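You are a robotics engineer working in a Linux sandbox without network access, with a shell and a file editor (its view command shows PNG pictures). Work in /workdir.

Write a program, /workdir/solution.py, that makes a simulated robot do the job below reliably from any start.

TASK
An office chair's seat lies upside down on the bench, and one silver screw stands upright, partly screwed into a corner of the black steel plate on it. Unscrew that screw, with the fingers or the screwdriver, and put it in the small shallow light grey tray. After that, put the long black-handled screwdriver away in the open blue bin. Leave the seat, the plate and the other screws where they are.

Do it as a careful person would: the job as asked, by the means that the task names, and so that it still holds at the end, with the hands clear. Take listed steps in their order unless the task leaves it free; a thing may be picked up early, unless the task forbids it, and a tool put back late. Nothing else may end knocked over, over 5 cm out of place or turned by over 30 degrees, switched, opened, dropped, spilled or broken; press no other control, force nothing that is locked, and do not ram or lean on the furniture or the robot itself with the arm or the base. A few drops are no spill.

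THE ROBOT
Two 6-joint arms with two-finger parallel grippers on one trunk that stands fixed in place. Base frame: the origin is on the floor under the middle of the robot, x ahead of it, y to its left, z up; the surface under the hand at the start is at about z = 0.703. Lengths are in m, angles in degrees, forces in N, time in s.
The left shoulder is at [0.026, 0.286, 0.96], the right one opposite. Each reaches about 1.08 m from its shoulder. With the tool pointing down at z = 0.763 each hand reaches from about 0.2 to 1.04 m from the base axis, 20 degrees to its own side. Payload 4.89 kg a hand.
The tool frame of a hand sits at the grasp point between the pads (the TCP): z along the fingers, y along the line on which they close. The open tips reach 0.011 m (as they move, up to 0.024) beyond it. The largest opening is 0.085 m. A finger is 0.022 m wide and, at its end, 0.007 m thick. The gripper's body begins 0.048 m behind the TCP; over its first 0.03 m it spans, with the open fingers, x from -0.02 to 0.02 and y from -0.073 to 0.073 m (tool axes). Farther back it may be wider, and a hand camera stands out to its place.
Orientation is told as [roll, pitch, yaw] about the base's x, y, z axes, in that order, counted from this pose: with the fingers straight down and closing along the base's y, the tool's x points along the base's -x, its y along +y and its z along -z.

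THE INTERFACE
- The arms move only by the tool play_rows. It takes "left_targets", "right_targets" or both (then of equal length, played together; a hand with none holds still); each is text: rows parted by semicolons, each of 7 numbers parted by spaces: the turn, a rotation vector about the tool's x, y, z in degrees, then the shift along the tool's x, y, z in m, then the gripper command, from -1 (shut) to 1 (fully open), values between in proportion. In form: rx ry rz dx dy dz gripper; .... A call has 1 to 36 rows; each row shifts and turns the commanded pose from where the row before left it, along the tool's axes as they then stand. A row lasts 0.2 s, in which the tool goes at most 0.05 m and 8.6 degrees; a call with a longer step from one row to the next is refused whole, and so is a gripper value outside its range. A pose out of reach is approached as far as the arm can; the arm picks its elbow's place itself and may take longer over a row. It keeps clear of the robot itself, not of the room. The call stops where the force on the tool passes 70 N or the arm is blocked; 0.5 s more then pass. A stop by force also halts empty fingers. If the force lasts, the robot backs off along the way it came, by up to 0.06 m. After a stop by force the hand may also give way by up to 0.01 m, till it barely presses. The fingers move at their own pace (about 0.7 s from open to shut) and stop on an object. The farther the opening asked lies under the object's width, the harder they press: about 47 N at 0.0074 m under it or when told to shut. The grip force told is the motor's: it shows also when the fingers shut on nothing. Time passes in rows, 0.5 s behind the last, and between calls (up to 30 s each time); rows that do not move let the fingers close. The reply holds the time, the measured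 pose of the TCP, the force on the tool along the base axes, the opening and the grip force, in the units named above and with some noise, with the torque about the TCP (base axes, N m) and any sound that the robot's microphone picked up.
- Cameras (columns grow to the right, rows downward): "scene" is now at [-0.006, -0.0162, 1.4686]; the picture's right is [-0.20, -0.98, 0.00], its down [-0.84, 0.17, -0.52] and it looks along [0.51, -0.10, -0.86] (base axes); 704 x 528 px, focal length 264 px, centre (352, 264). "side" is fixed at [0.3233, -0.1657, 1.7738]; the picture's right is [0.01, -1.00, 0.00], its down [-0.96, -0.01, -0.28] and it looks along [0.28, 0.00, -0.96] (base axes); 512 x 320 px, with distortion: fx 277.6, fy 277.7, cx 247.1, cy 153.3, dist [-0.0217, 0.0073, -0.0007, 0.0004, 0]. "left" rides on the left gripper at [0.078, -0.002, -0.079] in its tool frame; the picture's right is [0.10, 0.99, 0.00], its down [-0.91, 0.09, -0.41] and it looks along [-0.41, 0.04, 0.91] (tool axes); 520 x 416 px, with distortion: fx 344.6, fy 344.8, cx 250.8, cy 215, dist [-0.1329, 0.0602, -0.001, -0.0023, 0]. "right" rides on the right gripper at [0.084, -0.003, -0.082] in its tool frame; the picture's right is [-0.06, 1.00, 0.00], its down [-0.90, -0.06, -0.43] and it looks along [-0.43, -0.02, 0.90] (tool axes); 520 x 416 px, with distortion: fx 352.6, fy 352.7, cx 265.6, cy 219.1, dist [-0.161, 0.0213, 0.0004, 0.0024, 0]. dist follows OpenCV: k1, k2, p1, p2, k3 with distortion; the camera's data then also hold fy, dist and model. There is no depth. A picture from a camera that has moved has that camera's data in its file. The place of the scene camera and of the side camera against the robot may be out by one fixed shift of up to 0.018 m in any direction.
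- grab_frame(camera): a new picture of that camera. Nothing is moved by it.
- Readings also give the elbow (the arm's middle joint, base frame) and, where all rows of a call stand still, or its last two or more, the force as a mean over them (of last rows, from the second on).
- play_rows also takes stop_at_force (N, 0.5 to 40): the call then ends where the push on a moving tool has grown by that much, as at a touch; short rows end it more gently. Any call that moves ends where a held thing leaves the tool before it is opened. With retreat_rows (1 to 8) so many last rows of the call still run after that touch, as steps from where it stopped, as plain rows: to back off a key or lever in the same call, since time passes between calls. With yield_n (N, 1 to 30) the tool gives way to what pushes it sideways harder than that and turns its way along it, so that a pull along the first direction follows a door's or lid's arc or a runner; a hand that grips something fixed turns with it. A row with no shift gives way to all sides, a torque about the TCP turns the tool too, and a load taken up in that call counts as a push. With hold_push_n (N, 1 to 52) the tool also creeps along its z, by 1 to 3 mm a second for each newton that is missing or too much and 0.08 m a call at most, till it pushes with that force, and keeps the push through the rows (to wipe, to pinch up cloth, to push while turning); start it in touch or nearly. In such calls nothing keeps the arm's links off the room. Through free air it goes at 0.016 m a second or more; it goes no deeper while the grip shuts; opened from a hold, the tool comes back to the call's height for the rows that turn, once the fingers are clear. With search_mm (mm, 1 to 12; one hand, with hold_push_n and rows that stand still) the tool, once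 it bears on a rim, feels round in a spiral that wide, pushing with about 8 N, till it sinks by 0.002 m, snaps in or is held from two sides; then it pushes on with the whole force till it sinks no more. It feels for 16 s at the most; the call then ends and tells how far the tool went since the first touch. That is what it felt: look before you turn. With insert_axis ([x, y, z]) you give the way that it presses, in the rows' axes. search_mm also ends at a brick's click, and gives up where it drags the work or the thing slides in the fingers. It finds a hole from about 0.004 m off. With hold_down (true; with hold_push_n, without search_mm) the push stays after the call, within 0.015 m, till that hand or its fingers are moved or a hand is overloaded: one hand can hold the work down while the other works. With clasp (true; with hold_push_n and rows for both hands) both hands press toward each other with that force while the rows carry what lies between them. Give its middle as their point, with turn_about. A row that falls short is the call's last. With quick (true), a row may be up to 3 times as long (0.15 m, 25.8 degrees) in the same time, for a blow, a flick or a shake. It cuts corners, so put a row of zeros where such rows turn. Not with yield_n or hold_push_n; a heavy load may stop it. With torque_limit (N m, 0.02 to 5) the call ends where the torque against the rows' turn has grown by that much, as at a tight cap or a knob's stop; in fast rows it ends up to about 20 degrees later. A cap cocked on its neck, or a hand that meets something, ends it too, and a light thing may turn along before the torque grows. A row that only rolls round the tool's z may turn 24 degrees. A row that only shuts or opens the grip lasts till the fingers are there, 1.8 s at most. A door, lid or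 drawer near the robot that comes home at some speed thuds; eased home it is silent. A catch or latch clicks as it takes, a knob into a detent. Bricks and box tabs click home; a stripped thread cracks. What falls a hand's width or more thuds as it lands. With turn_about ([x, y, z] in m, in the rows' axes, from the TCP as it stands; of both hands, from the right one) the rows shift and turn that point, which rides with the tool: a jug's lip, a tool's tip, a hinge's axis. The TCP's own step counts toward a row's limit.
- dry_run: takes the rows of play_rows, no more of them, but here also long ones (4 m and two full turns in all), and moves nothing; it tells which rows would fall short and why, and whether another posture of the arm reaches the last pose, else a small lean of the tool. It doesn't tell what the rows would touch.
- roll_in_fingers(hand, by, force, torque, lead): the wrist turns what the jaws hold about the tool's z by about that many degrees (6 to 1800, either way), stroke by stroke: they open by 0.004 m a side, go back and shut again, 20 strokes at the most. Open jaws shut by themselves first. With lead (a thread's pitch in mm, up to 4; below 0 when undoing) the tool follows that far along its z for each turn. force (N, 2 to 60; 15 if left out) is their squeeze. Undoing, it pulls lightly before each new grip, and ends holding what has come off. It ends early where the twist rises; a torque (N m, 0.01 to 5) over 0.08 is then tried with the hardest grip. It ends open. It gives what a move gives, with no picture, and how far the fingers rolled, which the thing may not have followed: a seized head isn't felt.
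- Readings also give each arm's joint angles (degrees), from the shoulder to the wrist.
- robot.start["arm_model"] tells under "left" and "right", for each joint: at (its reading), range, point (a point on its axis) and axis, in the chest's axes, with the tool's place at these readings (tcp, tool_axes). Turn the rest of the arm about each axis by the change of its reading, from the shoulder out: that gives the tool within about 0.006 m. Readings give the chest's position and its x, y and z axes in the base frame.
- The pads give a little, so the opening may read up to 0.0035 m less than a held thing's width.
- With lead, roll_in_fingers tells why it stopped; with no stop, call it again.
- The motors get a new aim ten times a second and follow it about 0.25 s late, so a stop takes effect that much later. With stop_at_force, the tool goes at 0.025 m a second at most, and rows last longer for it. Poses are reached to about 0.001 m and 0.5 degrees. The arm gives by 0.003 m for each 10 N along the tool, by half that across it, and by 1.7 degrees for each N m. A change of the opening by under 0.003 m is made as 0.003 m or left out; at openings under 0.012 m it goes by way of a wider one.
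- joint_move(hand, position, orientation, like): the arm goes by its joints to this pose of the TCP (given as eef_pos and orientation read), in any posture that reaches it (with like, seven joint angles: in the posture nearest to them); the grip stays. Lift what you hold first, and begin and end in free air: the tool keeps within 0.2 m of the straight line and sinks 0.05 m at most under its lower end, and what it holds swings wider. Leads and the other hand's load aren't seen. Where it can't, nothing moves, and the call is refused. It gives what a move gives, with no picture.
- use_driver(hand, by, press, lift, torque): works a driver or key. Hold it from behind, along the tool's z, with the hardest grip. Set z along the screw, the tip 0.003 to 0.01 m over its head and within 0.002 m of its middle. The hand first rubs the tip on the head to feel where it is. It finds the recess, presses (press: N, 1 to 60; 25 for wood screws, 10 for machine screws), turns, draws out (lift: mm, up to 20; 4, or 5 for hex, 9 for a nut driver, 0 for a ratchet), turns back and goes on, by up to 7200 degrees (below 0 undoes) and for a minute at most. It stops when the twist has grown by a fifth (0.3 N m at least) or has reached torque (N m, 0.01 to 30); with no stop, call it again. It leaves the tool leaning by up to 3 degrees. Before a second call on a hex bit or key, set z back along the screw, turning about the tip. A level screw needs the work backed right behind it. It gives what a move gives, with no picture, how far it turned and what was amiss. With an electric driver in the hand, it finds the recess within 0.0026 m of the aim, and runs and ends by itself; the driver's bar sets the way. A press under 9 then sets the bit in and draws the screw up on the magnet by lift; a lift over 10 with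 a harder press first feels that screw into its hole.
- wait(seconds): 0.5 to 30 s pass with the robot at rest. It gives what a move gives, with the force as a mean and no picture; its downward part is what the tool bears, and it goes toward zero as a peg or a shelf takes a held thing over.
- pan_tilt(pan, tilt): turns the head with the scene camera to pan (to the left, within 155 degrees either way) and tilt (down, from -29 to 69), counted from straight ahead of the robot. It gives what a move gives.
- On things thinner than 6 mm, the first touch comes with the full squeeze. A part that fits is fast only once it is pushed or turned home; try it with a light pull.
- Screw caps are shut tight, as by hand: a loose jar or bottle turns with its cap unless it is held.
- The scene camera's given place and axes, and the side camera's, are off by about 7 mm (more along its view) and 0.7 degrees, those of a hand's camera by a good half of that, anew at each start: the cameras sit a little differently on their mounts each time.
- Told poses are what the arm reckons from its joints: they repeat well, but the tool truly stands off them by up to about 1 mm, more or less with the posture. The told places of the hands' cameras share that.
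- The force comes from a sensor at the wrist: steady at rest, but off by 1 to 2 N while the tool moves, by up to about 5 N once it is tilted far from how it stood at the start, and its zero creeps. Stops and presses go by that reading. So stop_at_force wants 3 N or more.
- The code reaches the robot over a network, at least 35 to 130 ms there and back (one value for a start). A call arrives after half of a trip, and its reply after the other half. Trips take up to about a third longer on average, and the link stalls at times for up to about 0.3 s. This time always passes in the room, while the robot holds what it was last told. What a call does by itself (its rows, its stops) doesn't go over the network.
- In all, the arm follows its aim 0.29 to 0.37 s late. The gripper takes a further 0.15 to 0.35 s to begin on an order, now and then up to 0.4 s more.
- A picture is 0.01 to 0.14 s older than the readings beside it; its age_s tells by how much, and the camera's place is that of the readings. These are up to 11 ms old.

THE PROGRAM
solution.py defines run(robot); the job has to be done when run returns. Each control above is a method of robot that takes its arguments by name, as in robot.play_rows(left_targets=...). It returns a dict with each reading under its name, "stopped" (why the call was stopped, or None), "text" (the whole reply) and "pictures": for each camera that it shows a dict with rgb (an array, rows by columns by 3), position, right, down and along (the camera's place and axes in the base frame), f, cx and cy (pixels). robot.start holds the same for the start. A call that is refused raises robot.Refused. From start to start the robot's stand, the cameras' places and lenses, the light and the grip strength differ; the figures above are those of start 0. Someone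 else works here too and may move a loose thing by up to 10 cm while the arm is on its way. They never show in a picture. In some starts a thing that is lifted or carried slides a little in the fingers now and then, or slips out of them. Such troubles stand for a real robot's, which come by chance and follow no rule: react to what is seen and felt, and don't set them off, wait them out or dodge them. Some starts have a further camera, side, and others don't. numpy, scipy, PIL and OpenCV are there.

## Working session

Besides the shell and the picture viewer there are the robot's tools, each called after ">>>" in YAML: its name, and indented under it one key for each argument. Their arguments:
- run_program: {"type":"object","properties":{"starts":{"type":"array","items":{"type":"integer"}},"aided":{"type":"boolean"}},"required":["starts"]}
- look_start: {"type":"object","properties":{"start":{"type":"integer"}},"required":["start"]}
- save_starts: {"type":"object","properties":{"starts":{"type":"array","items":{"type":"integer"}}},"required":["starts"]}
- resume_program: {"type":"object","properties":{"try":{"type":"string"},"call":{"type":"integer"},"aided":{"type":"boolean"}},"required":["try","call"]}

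Start 0 reads:
time: 0.0
left_eef_pos: [0.5369, 0.1615, 1.0535]
left_orientation: [0.0, 0.0, 0.0]
left_ft_force: [0.0, 0.0, 0.0]
left_moment: [0.0, 0.0, 0.0]
left_opening: 0.0852
left_gripper_force: 0.1
left_joint angles: [14.2, 5.9, 0.0, 97.0, 102.8, 90.0, 14.2]
left_elbow: [0.1011, 0.4031, 1.383]
right_eef_pos: [0.6504, -0.4033, 1.0823]
right_orientation: [0.1, 0.1, 0.0]
right_ft_force: [0.0, 0.0, 0.0]
right_moment: [0.0, 0.0, 0.0]
right_opening: 0.0852
right_gripper_force: 0.0
right_joint angles: [-11.5, 11.8, 0.0, 85.7, 97.5, 90.0, -11.5]
right_elbow: [0.1469, -0.4311, 1.3759]
chest position: [0.0, 0.0, 0.96]
chest axes: [[1.0, -0.0001, 0.0], [0.0001, 1.0, 0.0], [0.0, 0.0, 1.0]]
head pan, tilt: [-11.4, 58.8]
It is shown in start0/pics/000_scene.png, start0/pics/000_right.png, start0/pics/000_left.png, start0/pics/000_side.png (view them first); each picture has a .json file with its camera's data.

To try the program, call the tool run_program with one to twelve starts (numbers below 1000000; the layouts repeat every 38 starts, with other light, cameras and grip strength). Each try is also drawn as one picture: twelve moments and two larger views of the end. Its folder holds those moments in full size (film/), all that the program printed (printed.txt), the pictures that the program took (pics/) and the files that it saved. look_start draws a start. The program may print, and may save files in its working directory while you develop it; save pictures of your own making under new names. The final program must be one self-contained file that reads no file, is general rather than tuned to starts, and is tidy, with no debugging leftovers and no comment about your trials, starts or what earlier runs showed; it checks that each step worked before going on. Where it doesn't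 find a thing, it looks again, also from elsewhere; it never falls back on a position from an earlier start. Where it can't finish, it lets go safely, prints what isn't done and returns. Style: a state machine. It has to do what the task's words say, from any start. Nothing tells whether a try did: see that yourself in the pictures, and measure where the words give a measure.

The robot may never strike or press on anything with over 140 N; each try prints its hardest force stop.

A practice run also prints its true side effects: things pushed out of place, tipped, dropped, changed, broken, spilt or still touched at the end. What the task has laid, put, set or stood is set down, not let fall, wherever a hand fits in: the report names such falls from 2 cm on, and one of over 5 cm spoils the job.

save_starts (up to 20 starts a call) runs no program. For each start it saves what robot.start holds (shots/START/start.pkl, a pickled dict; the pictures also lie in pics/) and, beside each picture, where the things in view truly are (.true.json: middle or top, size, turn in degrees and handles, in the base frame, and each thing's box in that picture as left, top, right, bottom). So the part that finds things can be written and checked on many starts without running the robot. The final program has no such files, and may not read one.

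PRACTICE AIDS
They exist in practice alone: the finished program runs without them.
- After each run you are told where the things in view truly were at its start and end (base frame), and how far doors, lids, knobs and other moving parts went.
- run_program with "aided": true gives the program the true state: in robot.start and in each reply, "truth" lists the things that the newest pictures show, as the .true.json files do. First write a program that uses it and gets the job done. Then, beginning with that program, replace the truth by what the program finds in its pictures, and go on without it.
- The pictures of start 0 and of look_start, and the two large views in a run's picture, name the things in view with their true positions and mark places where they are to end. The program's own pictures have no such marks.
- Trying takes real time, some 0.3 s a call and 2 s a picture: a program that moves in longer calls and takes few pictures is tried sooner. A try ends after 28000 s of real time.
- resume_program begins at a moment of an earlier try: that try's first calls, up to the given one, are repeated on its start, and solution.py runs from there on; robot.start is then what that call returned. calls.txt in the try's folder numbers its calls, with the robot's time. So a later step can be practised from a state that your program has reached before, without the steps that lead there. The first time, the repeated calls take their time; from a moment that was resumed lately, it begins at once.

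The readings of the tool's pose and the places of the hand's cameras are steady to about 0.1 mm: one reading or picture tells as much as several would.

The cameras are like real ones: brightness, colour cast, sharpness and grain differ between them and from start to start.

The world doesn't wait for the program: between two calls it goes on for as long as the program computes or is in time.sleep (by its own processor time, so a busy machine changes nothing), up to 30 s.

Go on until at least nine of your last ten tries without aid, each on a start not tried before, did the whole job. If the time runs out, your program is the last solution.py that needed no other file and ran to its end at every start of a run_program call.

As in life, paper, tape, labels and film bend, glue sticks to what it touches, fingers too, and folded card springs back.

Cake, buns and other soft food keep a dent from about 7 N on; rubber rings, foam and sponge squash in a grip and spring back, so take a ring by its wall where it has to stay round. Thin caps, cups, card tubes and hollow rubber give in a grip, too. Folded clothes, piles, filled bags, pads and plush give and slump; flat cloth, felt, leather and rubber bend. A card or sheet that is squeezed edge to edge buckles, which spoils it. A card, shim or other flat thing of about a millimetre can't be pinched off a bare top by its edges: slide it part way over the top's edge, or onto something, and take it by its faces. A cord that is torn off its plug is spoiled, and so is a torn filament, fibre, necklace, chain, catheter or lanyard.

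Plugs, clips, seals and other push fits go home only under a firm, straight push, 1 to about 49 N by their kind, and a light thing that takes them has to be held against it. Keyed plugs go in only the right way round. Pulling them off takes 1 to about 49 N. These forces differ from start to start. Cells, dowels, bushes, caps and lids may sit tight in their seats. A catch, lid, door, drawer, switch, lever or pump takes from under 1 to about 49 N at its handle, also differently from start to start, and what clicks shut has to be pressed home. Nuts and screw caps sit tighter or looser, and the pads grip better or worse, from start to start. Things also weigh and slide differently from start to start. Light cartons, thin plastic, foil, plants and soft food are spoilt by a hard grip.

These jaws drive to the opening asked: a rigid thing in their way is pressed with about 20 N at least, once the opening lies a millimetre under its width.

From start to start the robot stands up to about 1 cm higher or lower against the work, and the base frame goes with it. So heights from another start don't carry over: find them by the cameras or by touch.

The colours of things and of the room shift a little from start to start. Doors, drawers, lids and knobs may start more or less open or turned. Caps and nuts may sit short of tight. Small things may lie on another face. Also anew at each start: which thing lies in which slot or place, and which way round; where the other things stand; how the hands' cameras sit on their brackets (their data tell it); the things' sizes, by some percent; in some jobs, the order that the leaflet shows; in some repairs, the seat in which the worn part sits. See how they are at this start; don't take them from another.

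```bash
cd /workdir; ls -laR . | head -50; cat start0/pics/*.json
```

```text
.:
total 16
drwxr-xr-x  4 agent agent 4096 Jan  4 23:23 .
drwxr-xr-x 22 root  root  4096 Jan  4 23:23 ..
drwxr-xr-x  2 agent agent 4096 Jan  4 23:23 pics
drwxr-xr-x  3 agent agent 4096 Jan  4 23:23 start0

./pics:
total 8
drwxr-xr-x 2 agent agent 4096 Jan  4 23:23 .
drwxr-xr-x 4 agent agent 4096 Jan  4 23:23 ..

./start0:
total 12
drwxr-xr-x 3 agent agent 4096 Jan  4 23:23 .
drwxr-xr-x 4 agent agent 4096 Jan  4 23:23 ..
drwxr-xr-x 2 agent agent 4096 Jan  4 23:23 pics

./start0/pics:
total 1472
drwxr-xr-x 2 agent agent   4096 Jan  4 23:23 .
drwxr-xr-x 3 agent agent   4096 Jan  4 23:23 ..
-rw-r--r-- 1 agent agent    277 Jan  1  1970 000_left.json
-rw-r--r-- 1 agent agent 280036 Jan  1  1970 000_left.png
-rw-r--r-- 1 agent agent    276 Jan  1  1970 000_right.json
-rw-r--r-- 1 agent agent 342051 Jan  1  1970 000_right.png
-rw-r--r-- 1 agent agent    199 Jan  1  1970 000_scene.json
-rw-r--r-- 1 agent agent 604417 Jan  1  1970 000_scene.png
-rw-r--r-- 1 agent agent    278 Jan  1  1970 000_side.json
-rw-r--r-- 1 agent agent 249387 Jan  1  1970 000_side.png
{"position": [0.4591, 0.1602, 1.1323], "right": [-0.1004, 0.9949, -0.0001], "down": [0.9061, 0.0915, 0.4131], "along": [0.411, 0.0414, -0.9107], "f": 344.6, "cx": 250.8, "cy": 215.0, "fy": 344.8, "dist": [-0.1329, 0.0602, -0.001, -0.0023, 0], "model": "radial", "age_s": 0.039}{"position": [0.5654, -0.4059, 1.1651], "right": [0.0635, 0.998, 0.0039], "down": [0.9034, -0.0592, 0.4247], "along": [0.4241, -0.0235, -0.9053], "f": 352.6, "cx": 265.6, "cy": 219.1, "fy": 352.7, "dist": [-0.161, 0.0213, 0.0004, 0.0024, 0], "model": "radial", "age_s": 0.046}{"position": [-0.006, -0.0162, 1.4686], "right": [-0.1982, -0.9802, 0.0], "down": [-0.8382, 0.1695, -0.5184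], "along": [0.5081, -0.1027, -0.8552], "f": 264.5, "cx": 352.0, "cy": 264.0, "age_s": 0.03}{"position": [0.3233, -0.1657, 1.7738], "right": [0.0103, -0.9999, 0.0], "down": [-0.9598, -0.0099, -0.2804], "along": [0.2804, 0.0029, -0.9599], "f": 277.6, "cx": 247.1, "cy": 153.3, "fy": 277.7, "dist": [-0.0217, 0.0073, -0.0007, 0.0004, 0], "model": "radial", "age_s": 0.066}
```

View /workdir/start0/pics/000_scene.png

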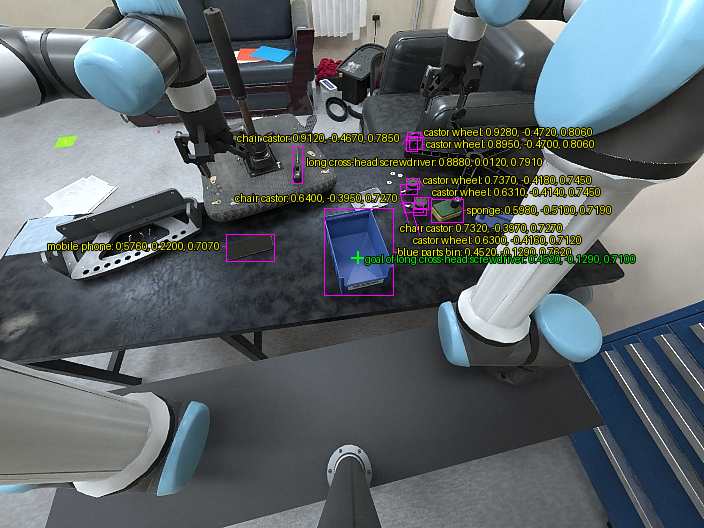

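View /workdir/start0/pics/000_right.png

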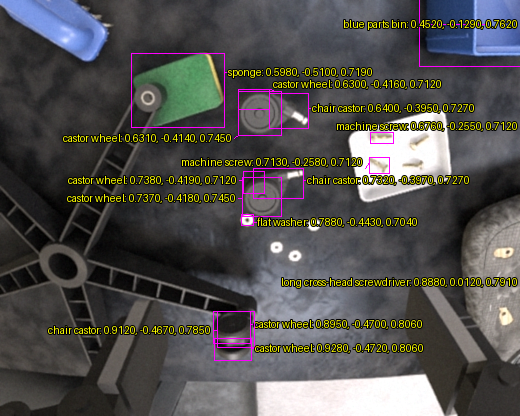

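View /workdir/start0/pics/000_left.png

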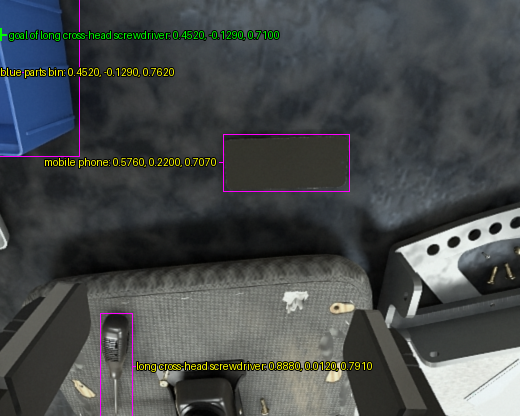

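View /workdir/start0/pics/000_side.png

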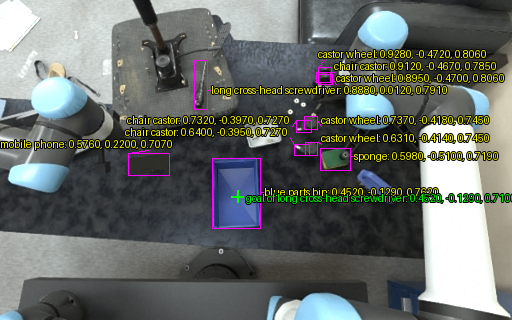

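>>> save_starts:
  starts: [0,1,2,3,4,5,6,7,8,9,10,11,12,13,14,15,16,17,18,19]

```text
shots/0: start.pkl, pics/000_scene.true.json, pics/000_right.true.json, pics/000_left.true.json, pics/000_side.true.json
shots/1: start.pkl, pics/000_scene.true.json, pics/000_right.true.json, pics/000_left.true.json, pics/000_side.true.json
shots/2: start.pkl, pics/000_scene.true.json, pics/000_right.true.json, pics/000_left.true.json, pics/000_side.true.json
shots/3: start.pkl, pics/000_scene.true.json, pics/000_right.true.json, pics/000_left.true.json, pics/000_side.true.json
shots/4: start.pkl, pics/000_scene.true.json, pics/000_right.true.json, pics/000_left.true.json, pics/000_side.true.json
shots/5: start.pkl, pics/000_scene.true.json, pics/000_right.true.json, pics/000_left.true.json, pics/000_side.true.json
shots/6: start.pkl, pics/000_scene.true.json, pics/000_right.true.json, pics/000_left.true.json, pics/000_side.true.json
shots/7: start.pkl, pics/000_scene.true.json, pics/000_right.true.json, pics/000_left.true.json, pics/000_side.true.json
shots/8: start.pkl, pics/000_scene.true.json, pics/000_right.true.json, pics/000_left.true.json, pics/000_side.true.json
shots/9: start.pkl, pics/000_scene.true.json, pics/000_right.true.json, pics/000_left.true.json, pics/000_side.true.json
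shots/10: start.pkl, pics/000_scene.true.json, pics/000_right.true.json, pics/000_left.true.json, pics/000_side.true.json
shots/11: start.pkl, pics/000_scene.true.json, pics/000_right.true.json, pics/000_left.true.json, pics/000_side.true.json
shots/12: start.pkl, pics/000_scene.true.json, pics/000_right.true.json, pics/000_left.true.json, pics/000_side.true.json
shots/13: start.pkl, pics/000_scene.true.json, pics/000_right.true.json, pics/000_left.true.json, pics/000_side.true.json
shots/14: start.pkl, pics/000_scene.true.json, pics/000_right.true.json, pics/000_left.true.json, pics/000_side.true.json
shots/15: start.pkl, pics/000_scene.true.json, pics/000_right.true.json, pics/000_left.true.json, pics/000_side.true.json
shots/16: start.pkl, pics/000_scene.true.json, pics/000_right.true.json, pics/000_left.true.json, pics/000_side.true.json
shots/17: start.pkl, pics/000_scene.true.json, pics/000_right.true.json, pics/000_left.true.json, pics/000_side.true.json
shots/18: start.pkl, pics/000_scene.true.json, pics/000_right.true.json, pics/000_left.true.json, pics/000_side.true.json
shots/19: start.pkl, pics/000_scene.true.json, pics/000_right.true.json, pics/000_left.true.json, pics/000_side.true.json
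```

>>> look_start:
  start: 1

```text
time: 0.0
left_eef_pos: [0.5194, 0.2105, 1.1396]
left_orientation: [0.0, 0.0, 0.0]
left_ft_force: [0.0, 0.0, 0.0]
left_moment: [0.0, 0.0, 0.0]
left_opening: 0.0853
left_gripper_force: 0.0
left_joint angles: [9.1, -0.7, 0.0, 91.2, 90.5, 90.0, 9.1]
left_elbow: [0.054, 0.414, 1.3851]
right_eef_pos: [0.5095, -0.2339, 1.1161]
right_orientation: [0.0, 0.0, -0.2]
right_ft_force: [0.0, 0.0, 0.0]
right_moment: [0.0, 0.0, 0.0]
right_opening: 0.0853
right_gripper_force: 0.0
right_joint angles: [6.5, -3.1, 0.0, 97.0, 93.8, 90.0, 6.7]
right_elbow: [0.036, -0.4158, 1.3841]
chest position: [0.0, 0.0, 0.9601]
chest axes: [[1.0, -0.0004, 0.0], [0.0004, 1.0, 0.0], [0.0, 0.0, 1.0]]
head pan, tilt: [-17.7, 61.6]
pictures: runs/002_start1/pics/000_scene.png, runs/002_start1/pics/000_right.png, runs/002_start1/pics/000_left.png, runs/002_start1/pics/000_side.png
```

```bash
cd /workdir; nproc; free -g; python3 -c "
import cv2,scipy,numpy,sys;print(cv2.__version__,scipy.__version__,numpy.__version__,sys.version)
import pickle
d=pickle.load(open('shots/0/start.pkl','rb'))
for k,v in d.items():
    if k=='pictures':
        for c,p in v.items(): print(c,{a:(b if a!='rgb' else b.shape) for a,b in p.items()})
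    else: print(k,':',v)
"; pip list 2>/dev/null; for c in scene right left side; do echo; cat shots/0/pics/000_$c.true.json; done
```

```text
2
               total        used        free      shared  buff/cache   available
Mem:               3           0           3           0           0           3
Swap:              0           0           0
4.12.0 1.16.1 2.3.5 3.13.15 (main, Aug  5 2026, 12:25:43) [GCC 15.3.0]
stopped : None
text : time: 0.0
left_eef_pos: [0.5369, 0.1615, 1.0535]
left_orientation: [0.0, 0.0, 0.0]
left_ft_force: [0.0, 0.0, 0.0]
left_moment: [0.0, 0.0, 0.0]
left_opening: 0.0852
left_gripper_force: 0.1
left_joint angles: [14.2, 5.9, 0.0, 97.0, 102.8, 90.0, 14.2]
left_elbow: [0.1011, 0.4031, 1.383]
right_eef_pos: [0.6504, -0.4033, 1.0823]
right_orientation: [0.1, 0.1, 0.0]
right_ft_force: [0.0, 0.0, 0.0]
right_moment: [0.0, 0.0, 0.0]
right_opening: 0.0852
right_gripper_force: 0.0
right_joint angles: [-11.5, 11.8, 0.0, 85.7, 97.5, 90.0, -11.5]
right_elbow: [0.1469, -0.4311, 1.3759]
chest position: [0.0, 0.0, 0.96]
chest axes: [[1.0, -0.0001, 0.0], [0.0001, 1.0, 0.0], [0.0, 0.0, 1.0]]
head pan, tilt: [-11.4, 58.8]
time : 0.0
left_eef_pos : [0.5369, 0.1615, 1.0535]
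left_orientation : [0.0, 0.0, 0.0]
left_ft_force : [0.0, 0.0, 0.0]
left_moment : [0.0, 0.0, 0.0]
left_opening : 0.0852
left_gripper_force : 0.1
left_joint angles : [14.2, 5.9, 0.0, 97.0, 102.8, 90.0, 14.2]
left_elbow : [0.1011, 0.4031, 1.383]
right_eef_pos : [0.6504, -0.4033, 1.0823]
right_orientation : [0.1, 0.1, 0.0]
right_ft_force : [0.0, 0.0, 0.0]
right_moment : [0.0, 0.0, 0.0]
right_opening : 0.0852
right_gripper_force : 0.0
right_joint angles : [-11.5, 11.8, 0.0, 85.7, 97.5, 90.0, -11.5]
right_elbow : [0.1469, -0.4311, 1.3759]
chest position : [0.0, 0.0, 0.96]
chest axes : [[1.0, -0.0001, 0.0], [0.0001, 1.0, 0.0], [0.0, 0.0, 1.0]]
head pan, tilt : [-11.4, 58.8]
scene {'position': array([-0.006 , -0.0162,  1.4686]), 'right': array([-0.1982, -0.9802,  0.    ]), 'down': array([-0.8382,  0.1695, -0.5184]), 'along': array([ 0.5081, -0.1027, -0.8552]), 'f': 264.5, 'cx': 352.0, 'cy': 264.0, 'age_s': 0.03, 'rgb': (528, 704, 3)}
right {'position': array([ 0.5654, -0.4059,  1.1651]), 'right': array([0.0635, 0.998 , 0.0039]), 'down': array([ 0.9034, -0.0592,  0.4247]), 'along': array([ 0.4241, -0.0235, -0.9053]), 'f': 352.6, 'cx': 265.6, 'cy': 219.1, 'fy': 352.7, 'dist': array([-0.161 ,  0.0213,  0.0004,  0.0024,  0.    ]), 'model': 'radial', 'age_s': 0.046, 'rgb': (416, 520, 3)}
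left {'position': array([0.4591, 0.1602, 1.1323]), 'right': array([-1.004e-01,  9.949e-01, -1.000e-04]), 'down': array([0.9061, 0.0915, 0.4131]), 'along': array([ 0.411 ,  0.0414, -0.9107]), 'f': 344.6, 'cx': 250.8, 'cy': 215.0, 'fy': 344.8, 'dist': array([-0.1329,  0.0602, -0.001 , -0.0023,  0.    ]), 'model': 'radial', 'age_s': 0.039, 'rgb': (416, 520, 3)}
side {'position': array([ 0.3233, -0.1657,  1.7738]), 'right': array([ 0.0103, -0.9999,  0.    ]), 'down': array([-0.9598, -0.0099, -0.2804]), 'along': array([ 0.2804,  0.0029, -0.9599]), 'f': 277.6, 'cx': 247.1, 'cy': 153.3, 'fy': 277.7, 'dist': array([-0.0217,  0.0073, -0.0007,  0.0004,  0.    ]), 'model': 'radial', 'age_s': 0.066, 'rgb': (320, 512, 3)}
arm_model : {'left': {'at': [14.17, 5.89, 0.0, 96.98, 102.84, 90.0, 14.17], 'range': [[-170.0, 170.0], [-95.0, 112.0], [0.0, 0.0], [2.0, 164.0], [-66.0, 273.0], [-170.0, 170.0], [-175.0, 175.0]], 'point': [[0.06, 0.42, 0.0], [0.0262, 0.2862, 0.0], [0.0262, 0.2862, 0.0], [0.1006, 0.4025, 0.4228], [0.4711, 0.309, 0.3355], [0.44, 0.1859, 0.3355], [0.5369, 0.1614, 0.2354]], 'axis': [[0.0, 0.0, -1.0], [0.2448, 0.9696, 0.0], [0.0, 0.0, 0.0], [0.2448, 0.9696, 0.0], [-0.2448, -0.9696, 0.0], [0.9696, -0.2448, -0.0004], [0.0004, -0.0001, 1.0]], 'slides': [False, False, False, False, False, False, False], 'tcp': [0.5369, 0.1614, 0.0934], 'tool_axes': [[-1.0, 0.0, 0.0004], [0.0, 1.0, 0.0001], [-0.0004, 0.0001, -1.0]]}, 'right': {'at': [-11.5, 11.82, 0.0, 85.72, 97.46, 89.96, -11.51], 'range': [[-170.0, 170.0], [-95.0, 112.0], [0.0, 0.0], [2.0, 164.0], [-66.0, 273.0], [-170.0, 170.0], [-175.0, 175.0]], 'point': [[0.06, -0.42, 0.0], [0.0875, -0.2848, 0.0], [0.0875, -0.2848, 0.0], [0.1467, -0.4305, 0.416], [0.5275, -0.5079, 0.3645], [0.5528, -0.3835, 0.3645], [0.6507, -0.4033, 0.2644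]], 'axis': [[0.0, 0.0, 1.0], [0.1993, 0.9799, 0.0], [0.0, 0.0, 0.0], [0.1993, 0.9799, 0.0], [-0.1993, -0.9799, 0.0], [-0.9799, 0.1993, 0.0013], [-0.0012, 0.0009, -1.0]], 'slides': [False, False, False, False, False, False, False], 'tcp': [0.6505, -0.4032, 0.1224], 'tool_axes': [[-1.0, -0.0003, 0.0012], [-0.0003, 1.0, 0.0009], [-0.0012, 0.0009, -1.0]]}}

{"time_s": 0.0, "things": [{"name": "long cross-head screwdriver", "centre": [0.888, 0.012, 0.791], "size": [0.034, 0.034, 0.217], "yaw": 175.0, "tilt": 88, "foot_top_z": [0.77, 0.812], "box": [292, 146, 302, 183]}, {"name": "blue parts bin", "centre": [0.452, -0.129, 0.762], "size": [0.156, 0.232, 0.118], "yaw": -87.0, "tilt": 0, "foot_top_z": [0.703, 0.821], "handles": [[0.339, -0.134, 0.764]], "box": [324, 208, 393, 295]}, {"name": "castor wheel", "centre": [0.631, -0.414, 0.745], "moves": "turns", "axis": [0.01, 0.06, 1.0], "pivot": [0.631, -0.414, 0.744], "now": -0.0, "shut_open": [0.0, 360.0], "box": [414, 197, 428, 209]}, {"name": "castor wheel", "centre": [0.737, -0.418, 0.745], "moves": "turns", "axis": [-0.03, 0.05, 1.0], "pivot": [0.737, -0.418, 0.744], "now": -0.0, "shut_open": [0.0, 360.0], "box": [406, 178, 419, 189]}, {"name": "mobile phone", "centre": [0.576, 0.22, 0.707], "size": [0.068, 0.155, 0.009], "yaw": 8.0, "tilt": 0, "foot_top_z": [0.703, 0.712], "box": [226, 234, 274, 261]}, {"name": "chair castor", "centre": [0.64, -0.395, 0.727], "size": [0.05, 0.021, 0.073], "yaw": -33.0, "tilt": 87, "foot_top_z": [0.714, 0.74], "box": [404, 202, 423, 212]}, {"name": "chair castor", "centre": [0.732, -0.397, 0.727], "size": [0.05, 0.021, 0.073], "yaw": 7.0, "tilt": 87, "foot_top_z": [0.714, 0.74], "box": [400, 184, 417, 194]}, {"name": "castor wheel", "centre": [0.63, -0.416, 0.712], "moves": "turns", "axis":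 [0.01, 0.06, 1.0], "pivot": [0.63, -0.415, 0.712], "now": 0.1, "shut_open": [0.0, 360.0], "box": [413, 208, 426, 215]}, {"name": "castor wheel", "centre": [0.895, -0.47, 0.806], "moves": "turns", "axis": [1.0, -0.06, 0.0], "pivot": [0.896, -0.47, 0.806], "now": 0.0, "shut_open": [0.0, 360.0], "box": [409, 137, 422, 149]}, {"name": "castor wheel", "centre": [0.738, -0.419, 0.712], "moves": "turns", "axis": [-0.03, 0.05, 1.0], "pivot": [0.738, -0.419, 0.712], "now": 0.1, "shut_open": [0.0, 360.0]}, {"name": "sponge", "centre": [0.598, -0.51, 0.719], "corners": [[0.637, -0.547, 0.719], [0.618, -0.46, 0.706], [0.559, -0.473, 0.706], [0.578, -0.56, 0.719]], "top_z": 0.735, "box": [431, 199, 463, 222]}, {"name": "chair castor", "centre": [0.912, -0.467, 0.785], "size": [0.05, 0.021, 0.073], "yaw": -93.0, "tilt": 0, "foot_top_z": [0.748, 0.821], "box": [406, 136, 417, 151]}, {"name": "castor wheel", "centre": [0.928, -0.472, 0.806], "moves": "turns", "axis": [1.0, -0.06, 0.0], "pivot": [0.928, -0.472, 0.806], "now": 0.0, "shut_open": [0.0, 360.0], "box": [407, 132, 420, 140]}, {"name": "machine screw", "centre": [0.676, -0.255, 0.712], "size": [0.014, 0.013, 0.029], "yaw": -18.0, "tilt": 81, "foot_top_z": [0.7, 0.723]}, {"name": "machine screw", "centre": [0.713, -0.258, 0.712], "size": [0.014, 0.013, 0.029], "yaw": -16.0, "tilt": 81, "foot_top_z": [0.7, 0.723]}, {"name": "flat washer", "centre": [0.788, -0.443, 0.704], "size": [0.018, 0.018, 0.002], "yaw": -40.0, "tilt": 0, "foot_top_z": [0.703, 0.704]}]}
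{"time_s": 0.0, "things": [{"name": "long cross-head screwdriver", "centre": [0.888, 0.012, 0.791], "size": [0.034, 0.034, 0.217], "yaw": 175.0, "tilt": 88, "foot_top_z": [0.77, 0.812], "box": [526, 231, 564, 338]}, {"name": "blue parts bin", "centre": [0.452, -0.129, 0.762], "size": [0.156, 0.232, 0.118], "yaw": -87.0, "tilt": 0, "foot_top_z": [0.703, 0.821], "handles": [[0.339, -0.134, 0.764]], "box": [419, -22, 553, 66]}, {"name": "castor wheel", "centre": [0.631, -0.414, 0.745], "moves": "turns", "axis": [0.01, 0.06, 1.0], "pivot": [0.631, -0.414, 0.744], "now": -0.0, "shut_open": [0.0, 360.0], "box": [238, 91, 281, 135]}, {"name": "castor wheel", "centre": [0.737, -0.418, 0.745], "moves": "turns", "axis": [-0.03, 0.05, 1.0], "pivot": [0.737, -0.418, 0.744], "now": -0.0, "shut_open": [0.0, 360.0], "box": [242, 177, 281, 216]}, {"name": "mobile phone", "centre": [0.576, 0.22, 0.707], "size": [0.068, 0.155, 0.009], "yaw": 8.0, "tilt": 0, "foot_top_z": [0.703, 0.712]}, {"name": "chair castor", "centre": [0.64, -0.395, 0.727], "size": [0.05, 0.021, 0.073], "yaw": -33.0, "tilt": 87, "foot_top_z": [0.714, 0.74], "box": [269, 93, 308, 128]}, {"name": "chair castor", "centre": [0.732, -0.397, 0.727], "size": [0.05, 0.021, 0.073], "yaw": 7.0, "tilt": 87, "foot_top_z": [0.714, 0.74], "box": [253, 168, 303, 198]}, {"name": "castor wheel", "centre": [0.63, -0.416, 0.712], "moves": "turns", "axis": [0.01, 0.06, 1.0], "pivot": [0.63, -0.415, 0.712], "now": 0.1, "shut_open": [0.0, 360.0], "box": [238, 89, 269, 109]}, {"name": "castor wheel", "centre": [0.895, -0.47, 0.806], "moves": "turns", "axis": [1.0, -0.06, 0.0], "pivot": [0.896, -0.47, 0.806], "now": 0.0, "shut_open": [0.0, 360.0], "box": [213, 311, 250, 343]}, {"name": "castor wheel", "centre": [0.738, -0.419, 0.712], "moves":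 "turns", "axis": [-0.03, 0.05, 1.0], "pivot": [0.738, -0.419, 0.712], "now": 0.1, "shut_open": [0.0, 360.0], "box": [243, 171, 264, 193]}, {"name": "sponge", "centre": [0.598, -0.51, 0.719], "corners": [[0.637, -0.547, 0.719], [0.618, -0.46, 0.706], [0.559, -0.473, 0.706], [0.578, -0.56, 0.719]], "top_z": 0.735, "box": [131, 53, 224, 127]}, {"name": "chair castor", "centre": [0.912, -0.467, 0.785], "size": [0.05, 0.021, 0.073], "yaw": -93.0, "tilt": 0, "foot_top_z": [0.748, 0.821], "box": [217, 311, 254, 347]}, {"name": "castor wheel", "centre": [0.928, -0.472, 0.806], "moves": "turns", "axis": [1.0, -0.06, 0.0], "pivot": [0.928, -0.472, 0.806], "now": 0.0, "shut_open": [0.0, 360.0], "box": [214, 338, 251, 360]}, {"name": "machine screw", "centre": [0.676, -0.255, 0.712], "size": [0.014, 0.013, 0.029], "yaw": -18.0, "tilt": 81, "foot_top_z": [0.7, 0.723], "box": [370, 132, 393, 143]}, {"name": "machine screw", "centre": [0.713, -0.258, 0.712], "size": [0.014, 0.013, 0.029], "yaw": -16.0, "tilt": 81, "foot_top_z": [0.7, 0.723], "box": [369, 157, 389, 173]}, {"name": "flat washer", "centre": [0.788, -0.443, 0.704], "size": [0.018, 0.018, 0.002], "yaw": -40.0, "tilt": 0, "foot_top_z": [0.703, 0.704], "box": [241, 214, 253, 225]}]}
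{"time_s": 0.0, "things": [{"name": "long cross-head screwdriver", "centre": [0.888, 0.012, 0.791], "size": [0.034, 0.034, 0.217], "yaw": 175.0, "tilt": 88, "foot_top_z": [0.77, 0.812], "box": [100, 313, 132, 417]}, {"name": "blue parts bin", "centre": [0.452, -0.129, 0.762], "size": [0.156, 0.232, 0.118], "yaw": -87.0, "tilt": 0, "foot_top_z": [0.703, 0.821], "handles": [[0.339, -0.134, 0.764]], "box": [-28, -8, 79, 156]}, {"name": "castor wheel", "centre": [0.631, -0.414, 0.745], "moves": "turns", "axis": [0.01, 0.06, 1.0], "pivot": [0.631, -0.414, 0.744], "now": -0.0, "shut_open": [0.0, 360.0]}, {"name": "castor wheel", "centre": [0.737, -0.418, 0.745], "moves": "turns", "axis": [-0.03, 0.05, 1.0], "pivot": [0.737, -0.418, 0.744], "now": -0.0, "shut_open": [0.0, 360.0]}, {"name": "mobile phone", "centre": [0.576, 0.22, 0.707], "size": [0.068, 0.155, 0.009], "yaw": 8.0, "tilt": 0, "foot_top_z": [0.703, 0.712], "box": [223, 134, 349, 191]}, {"name": "chair castor", "centre": [0.64, -0.395, 0.727], "size": [0.05, 0.021, 0.073], "yaw": -33.0, "tilt": 87, "foot_top_z": [0.714, 0.74]}, {"name": "chair castor", "centre": [0.732, -0.397, 0.727], "size": [0.05, 0.021, 0.073], "yaw": 7.0, "tilt": 87, "foot_top_z": [0.714, 0.74]}, {"name": "castor wheel", "centre": [0.63, -0.416, 0.712], "moves": "turns", "axis": [0.01, 0.06, 1.0], "pivot": [0.63, -0.415, 0.712], "now": 0.1, "shut_open": [0.0, 360.0]}, {"name": "castor wheel", "centre": [0.895, -0.47, 0.806], "moves": "turns", "axis": [1.0, -0.06, 0.0], "pivot": [0.896, -0.47, 0.806], "now": 0.0, "shut_open": [0.0, 360.0]}, {"name": "castor wheel", "centre": [0.738, -0.419, 0.712], "moves": "turns", "axis": [-0.03, 0.05, 1.0], "pivot": [0.738, -0.419, 0.712], "now": 0.1, "shut_open": [0.0, 360.0]}, {"name": "sponge", "centre": [0.598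, -0.51, 0.719], "corners": [[0.637, -0.547, 0.719], [0.618, -0.46, 0.706], [0.559, -0.473, 0.706], [0.578, -0.56, 0.719]], "top_z": 0.735}, {"name": "chair castor", "centre": [0.912, -0.467, 0.785], "size": [0.05, 0.021, 0.073], "yaw": -93.0, "tilt": 0, "foot_top_z": [0.748, 0.821]}, {"name": "castor wheel", "centre": [0.928, -0.472, 0.806], "moves": "turns", "axis": [1.0, -0.06, 0.0], "pivot": [0.928, -0.472, 0.806], "now": 0.0, "shut_open": [0.0, 360.0]}, {"name": "machine screw", "centre": [0.676, -0.255, 0.712], "size": [0.014, 0.013, 0.029], "yaw": -18.0, "tilt": 81, "foot_top_z": [0.7, 0.723]}, {"name": "machine screw", "centre": [0.713, -0.258, 0.712], "size": [0.014, 0.013, 0.029], "yaw": -16.0, "tilt": 81, "foot_top_z": [0.7, 0.723]}, {"name": "flat washer", "centre": [0.788, -0.443, 0.704], "size": [0.018, 0.018, 0.002], "yaw": -40.0, "tilt": 0, "foot_top_z": [0.703, 0.704]}]}
{"time_s": 0.0, "things": [{"name": "long cross-head screwdriver", "centre": [0.888, 0.012, 0.791], "size": [0.034, 0.034, 0.217], "yaw": 175.0, "tilt": 88, "foot_top_z": [0.77, 0.812], "box": [194, 60, 207, 109]}, {"name": "blue parts bin", "centre": [0.452, -0.129, 0.762], "size": [0.156, 0.232, 0.118], "yaw": -87.0, "tilt": 0, "foot_top_z": [0.703, 0.821], "handles": [[0.339, -0.134, 0.764]], "box": [212, 158, 260, 228]}, {"name": "castor wheel", "centre": [0.631, -0.414, 0.745], "moves": "turns", "axis": [0.01, 0.06, 1.0], "pivot": [0.631, -0.414, 0.744], "now": -0.0, "shut_open": [0.0, 360.0], "box": [305, 142, 317, 155]}, {"name": "castor wheel", "centre": [0.737, -0.418, 0.745], "moves": "turns", "axis": [-0.03, 0.05, 1.0], "pivot": [0.737, -0.418, 0.744], "now": -0.0, "shut_open": [0.0, 360.0], "box": [304, 116, 317, 129]}, {"name": "mobile phone", "centre": [0.576, 0.22, 0.707],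 "size": [0.068, 0.155, 0.009], "yaw": 8.0, "tilt": 0, "foot_top_z": [0.703, 0.712], "box": [128, 153, 169, 175]}, {"name": "chair castor", "centre": [0.64, -0.395, 0.727], "size": [0.05, 0.021, 0.073], "yaw": -33.0, "tilt": 87, "foot_top_z": [0.714, 0.74], "box": [294, 144, 309, 155]}, {"name": "chair castor", "centre": [0.732, -0.397, 0.727], "size": [0.05, 0.021, 0.073], "yaw": 7.0, "tilt": 87, "foot_top_z": [0.714, 0.74], "box": [296, 120, 311, 132]}, {"name": "castor wheel", "centre": [0.63, -0.416, 0.712], "moves": "turns", "axis": [0.01, 0.06, 1.0], "pivot": [0.63, -0.415, 0.712], "now": 0.1, "shut_open": [0.0, 360.0]}, {"name": "castor wheel", "centre": [0.895, -0.47, 0.806], "moves": "turns", "axis": [1.0, -0.06, 0.0], "pivot": [0.896, -0.47, 0.806], "now": 0.0, "shut_open": [0.0, 360.0], "box": [318, 74, 332, 84]}, {"name": "castor wheel", "centre": [0.738, -0.419, 0.712], "moves": "turns", "axis": [-0.03, 0.05, 1.0], "pivot": [0.738, -0.419, 0.712], "now": 0.1, "shut_open": [0.0, 360.0]}, {"name": "sponge", "centre": [0.598, -0.51, 0.719], "corners": [[0.637, -0.547, 0.719], [0.618, -0.46, 0.706], [0.559, -0.473, 0.706], [0.578, -0.56, 0.719]], "top_z": 0.735, "box": [320, 148, 350, 170]}, {"name": "chair castor", "centre": [0.912, -0.467, 0.785], "size": [0.05, 0.021, 0.073], "yaw": -93.0, "tilt": 0, "foot_top_z": [0.748, 0.821], "box": [316, 72, 330, 82]}, {"name": "castor wheel", "centre": [0.928, -0.472, 0.806], "moves": "turns", "axis": [1.0, -0.06, 0.0], "pivot": [0.928, -0.472, 0.806], "now": 0.0, "shut_open": [0.0, 360.0], "box": [318, 67, 331, 74]}, {"name": "machine screw", "centre": [0.676, -0.255, 0.712], "size": [0.014, 0.013, 0.029], "yaw": -18.0, "tilt": 81, "foot_top_z": [0.7, 0.723]}, {"name": "machine screw", "centre": [0.713, -0.258, 0.712],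 "size": [0.014, 0.013, 0.029], "yaw": -16.0, "tilt": 81, "foot_top_z": [0.7, 0.723]}, {"name": "flat washer", "centre": [0.788, -0.443, 0.704], "size": [0.018, 0.018, 0.002], "yaw": -40.0, "tilt": 0, "foot_top_z": [0.703, 0.704]}]}
```

View /workdir/runs/002_start1/pics/000_scene.png

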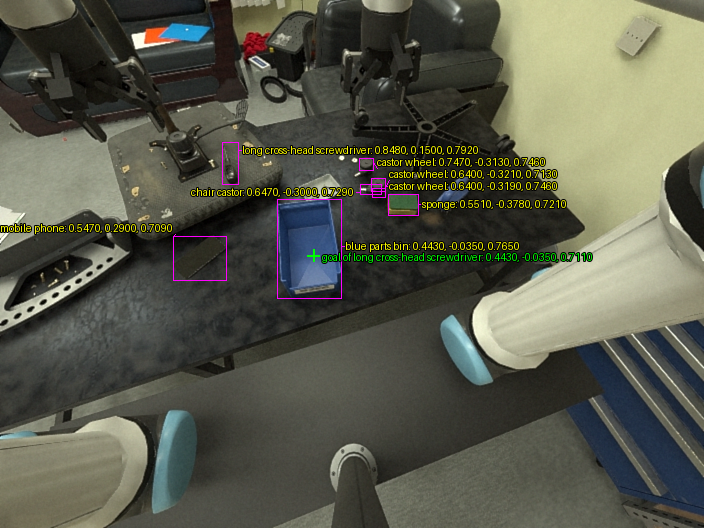

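>>> save_starts:
  starts: [20,21,22,23,24,25,26,27,28,29,30,31,32,33,34,35,36,37]

```text
shots/20: start.pkl, pics/000_scene.true.json, pics/000_right.true.json, pics/000_left.true.json, pics/000_side.true.json
shots/21: start.pkl, 
shots/22: start.pkl, pics/000_scene.true.json, pics/000_right.true.json, pics/000_left.true.json, pics/000_side.true.json
shots/23: start.pkl, pics/000_scene.true.json, pics/000_right.true.json, pics/000_left.true.json, pics/000_side.true.json
shots/24: start.pkl, pics/000_scene.true.json, pics/000_right.true.json, pics/000_left.true.json, pics/000_side.true.json
shots/25: start.pkl, pics/000_scene.true.json, pics/000_right.true.json, pics/000_left.true.json, pics/000_side.true.json
shots/26: start.pkl, pics/000_scene.true.json, pics/000_right.true.json, pics/000_left.true.json, pics/000_side.true.json
shots/27: start.pkl, pics/000_scene.true.json, pics/000_right.true.json, pics/000_left.true.json, pics/000_side.true.json
shots/28: start.pkl, pics/000_scene.true.json, pics/000_right.true.json, pics/000_left.true.json, pics/000_side.true.json
shots/29: start.pkl, pics/000_scene.true.json, pics/000_right.true.json, pics/000_left.true.json, pics/000_side.true.json
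shots/30: start.pkl, pics/000_scene.true.json, pics/000_right.true.json, pics/000_left.true.json, pics/000_side.true.json
shots/31: start.pkl, pics/000_scene.true.json, pics/000_right.true.json, pics/000_left.true.json, pics/000_side.true.json
shots/32: start.pkl, pics/000_scene.true.json, pics/000_right.true.json, pics/000_left.true.json, pics/000_side.true.json
shots/33: start.pkl, pics/000_scene.true.json, pics/000_right.true.json, pics/000_left.true.json, pics/000_side.true.json
shots/34: start.pkl, pics/000_scene.true.json, pics/000_right.true.json, pics/000_left.true.json, pics/000_side.true.json
shots/35: start.pkl, pics/000_scene.true.json, pics/000_right.true.json, pics/000_left.true.json, pics/000_side.true.json
shots/36: start.pkl, pics/000_scene.true.json, pics/000_right.true.json, pics/000_left.true.json, pics/000_side.true.json
shots/37: start.pkl, pics/000_scene.true.json, pics/000_right.true.json, pics/000_left.true.json, pics/000_side.true.json
```

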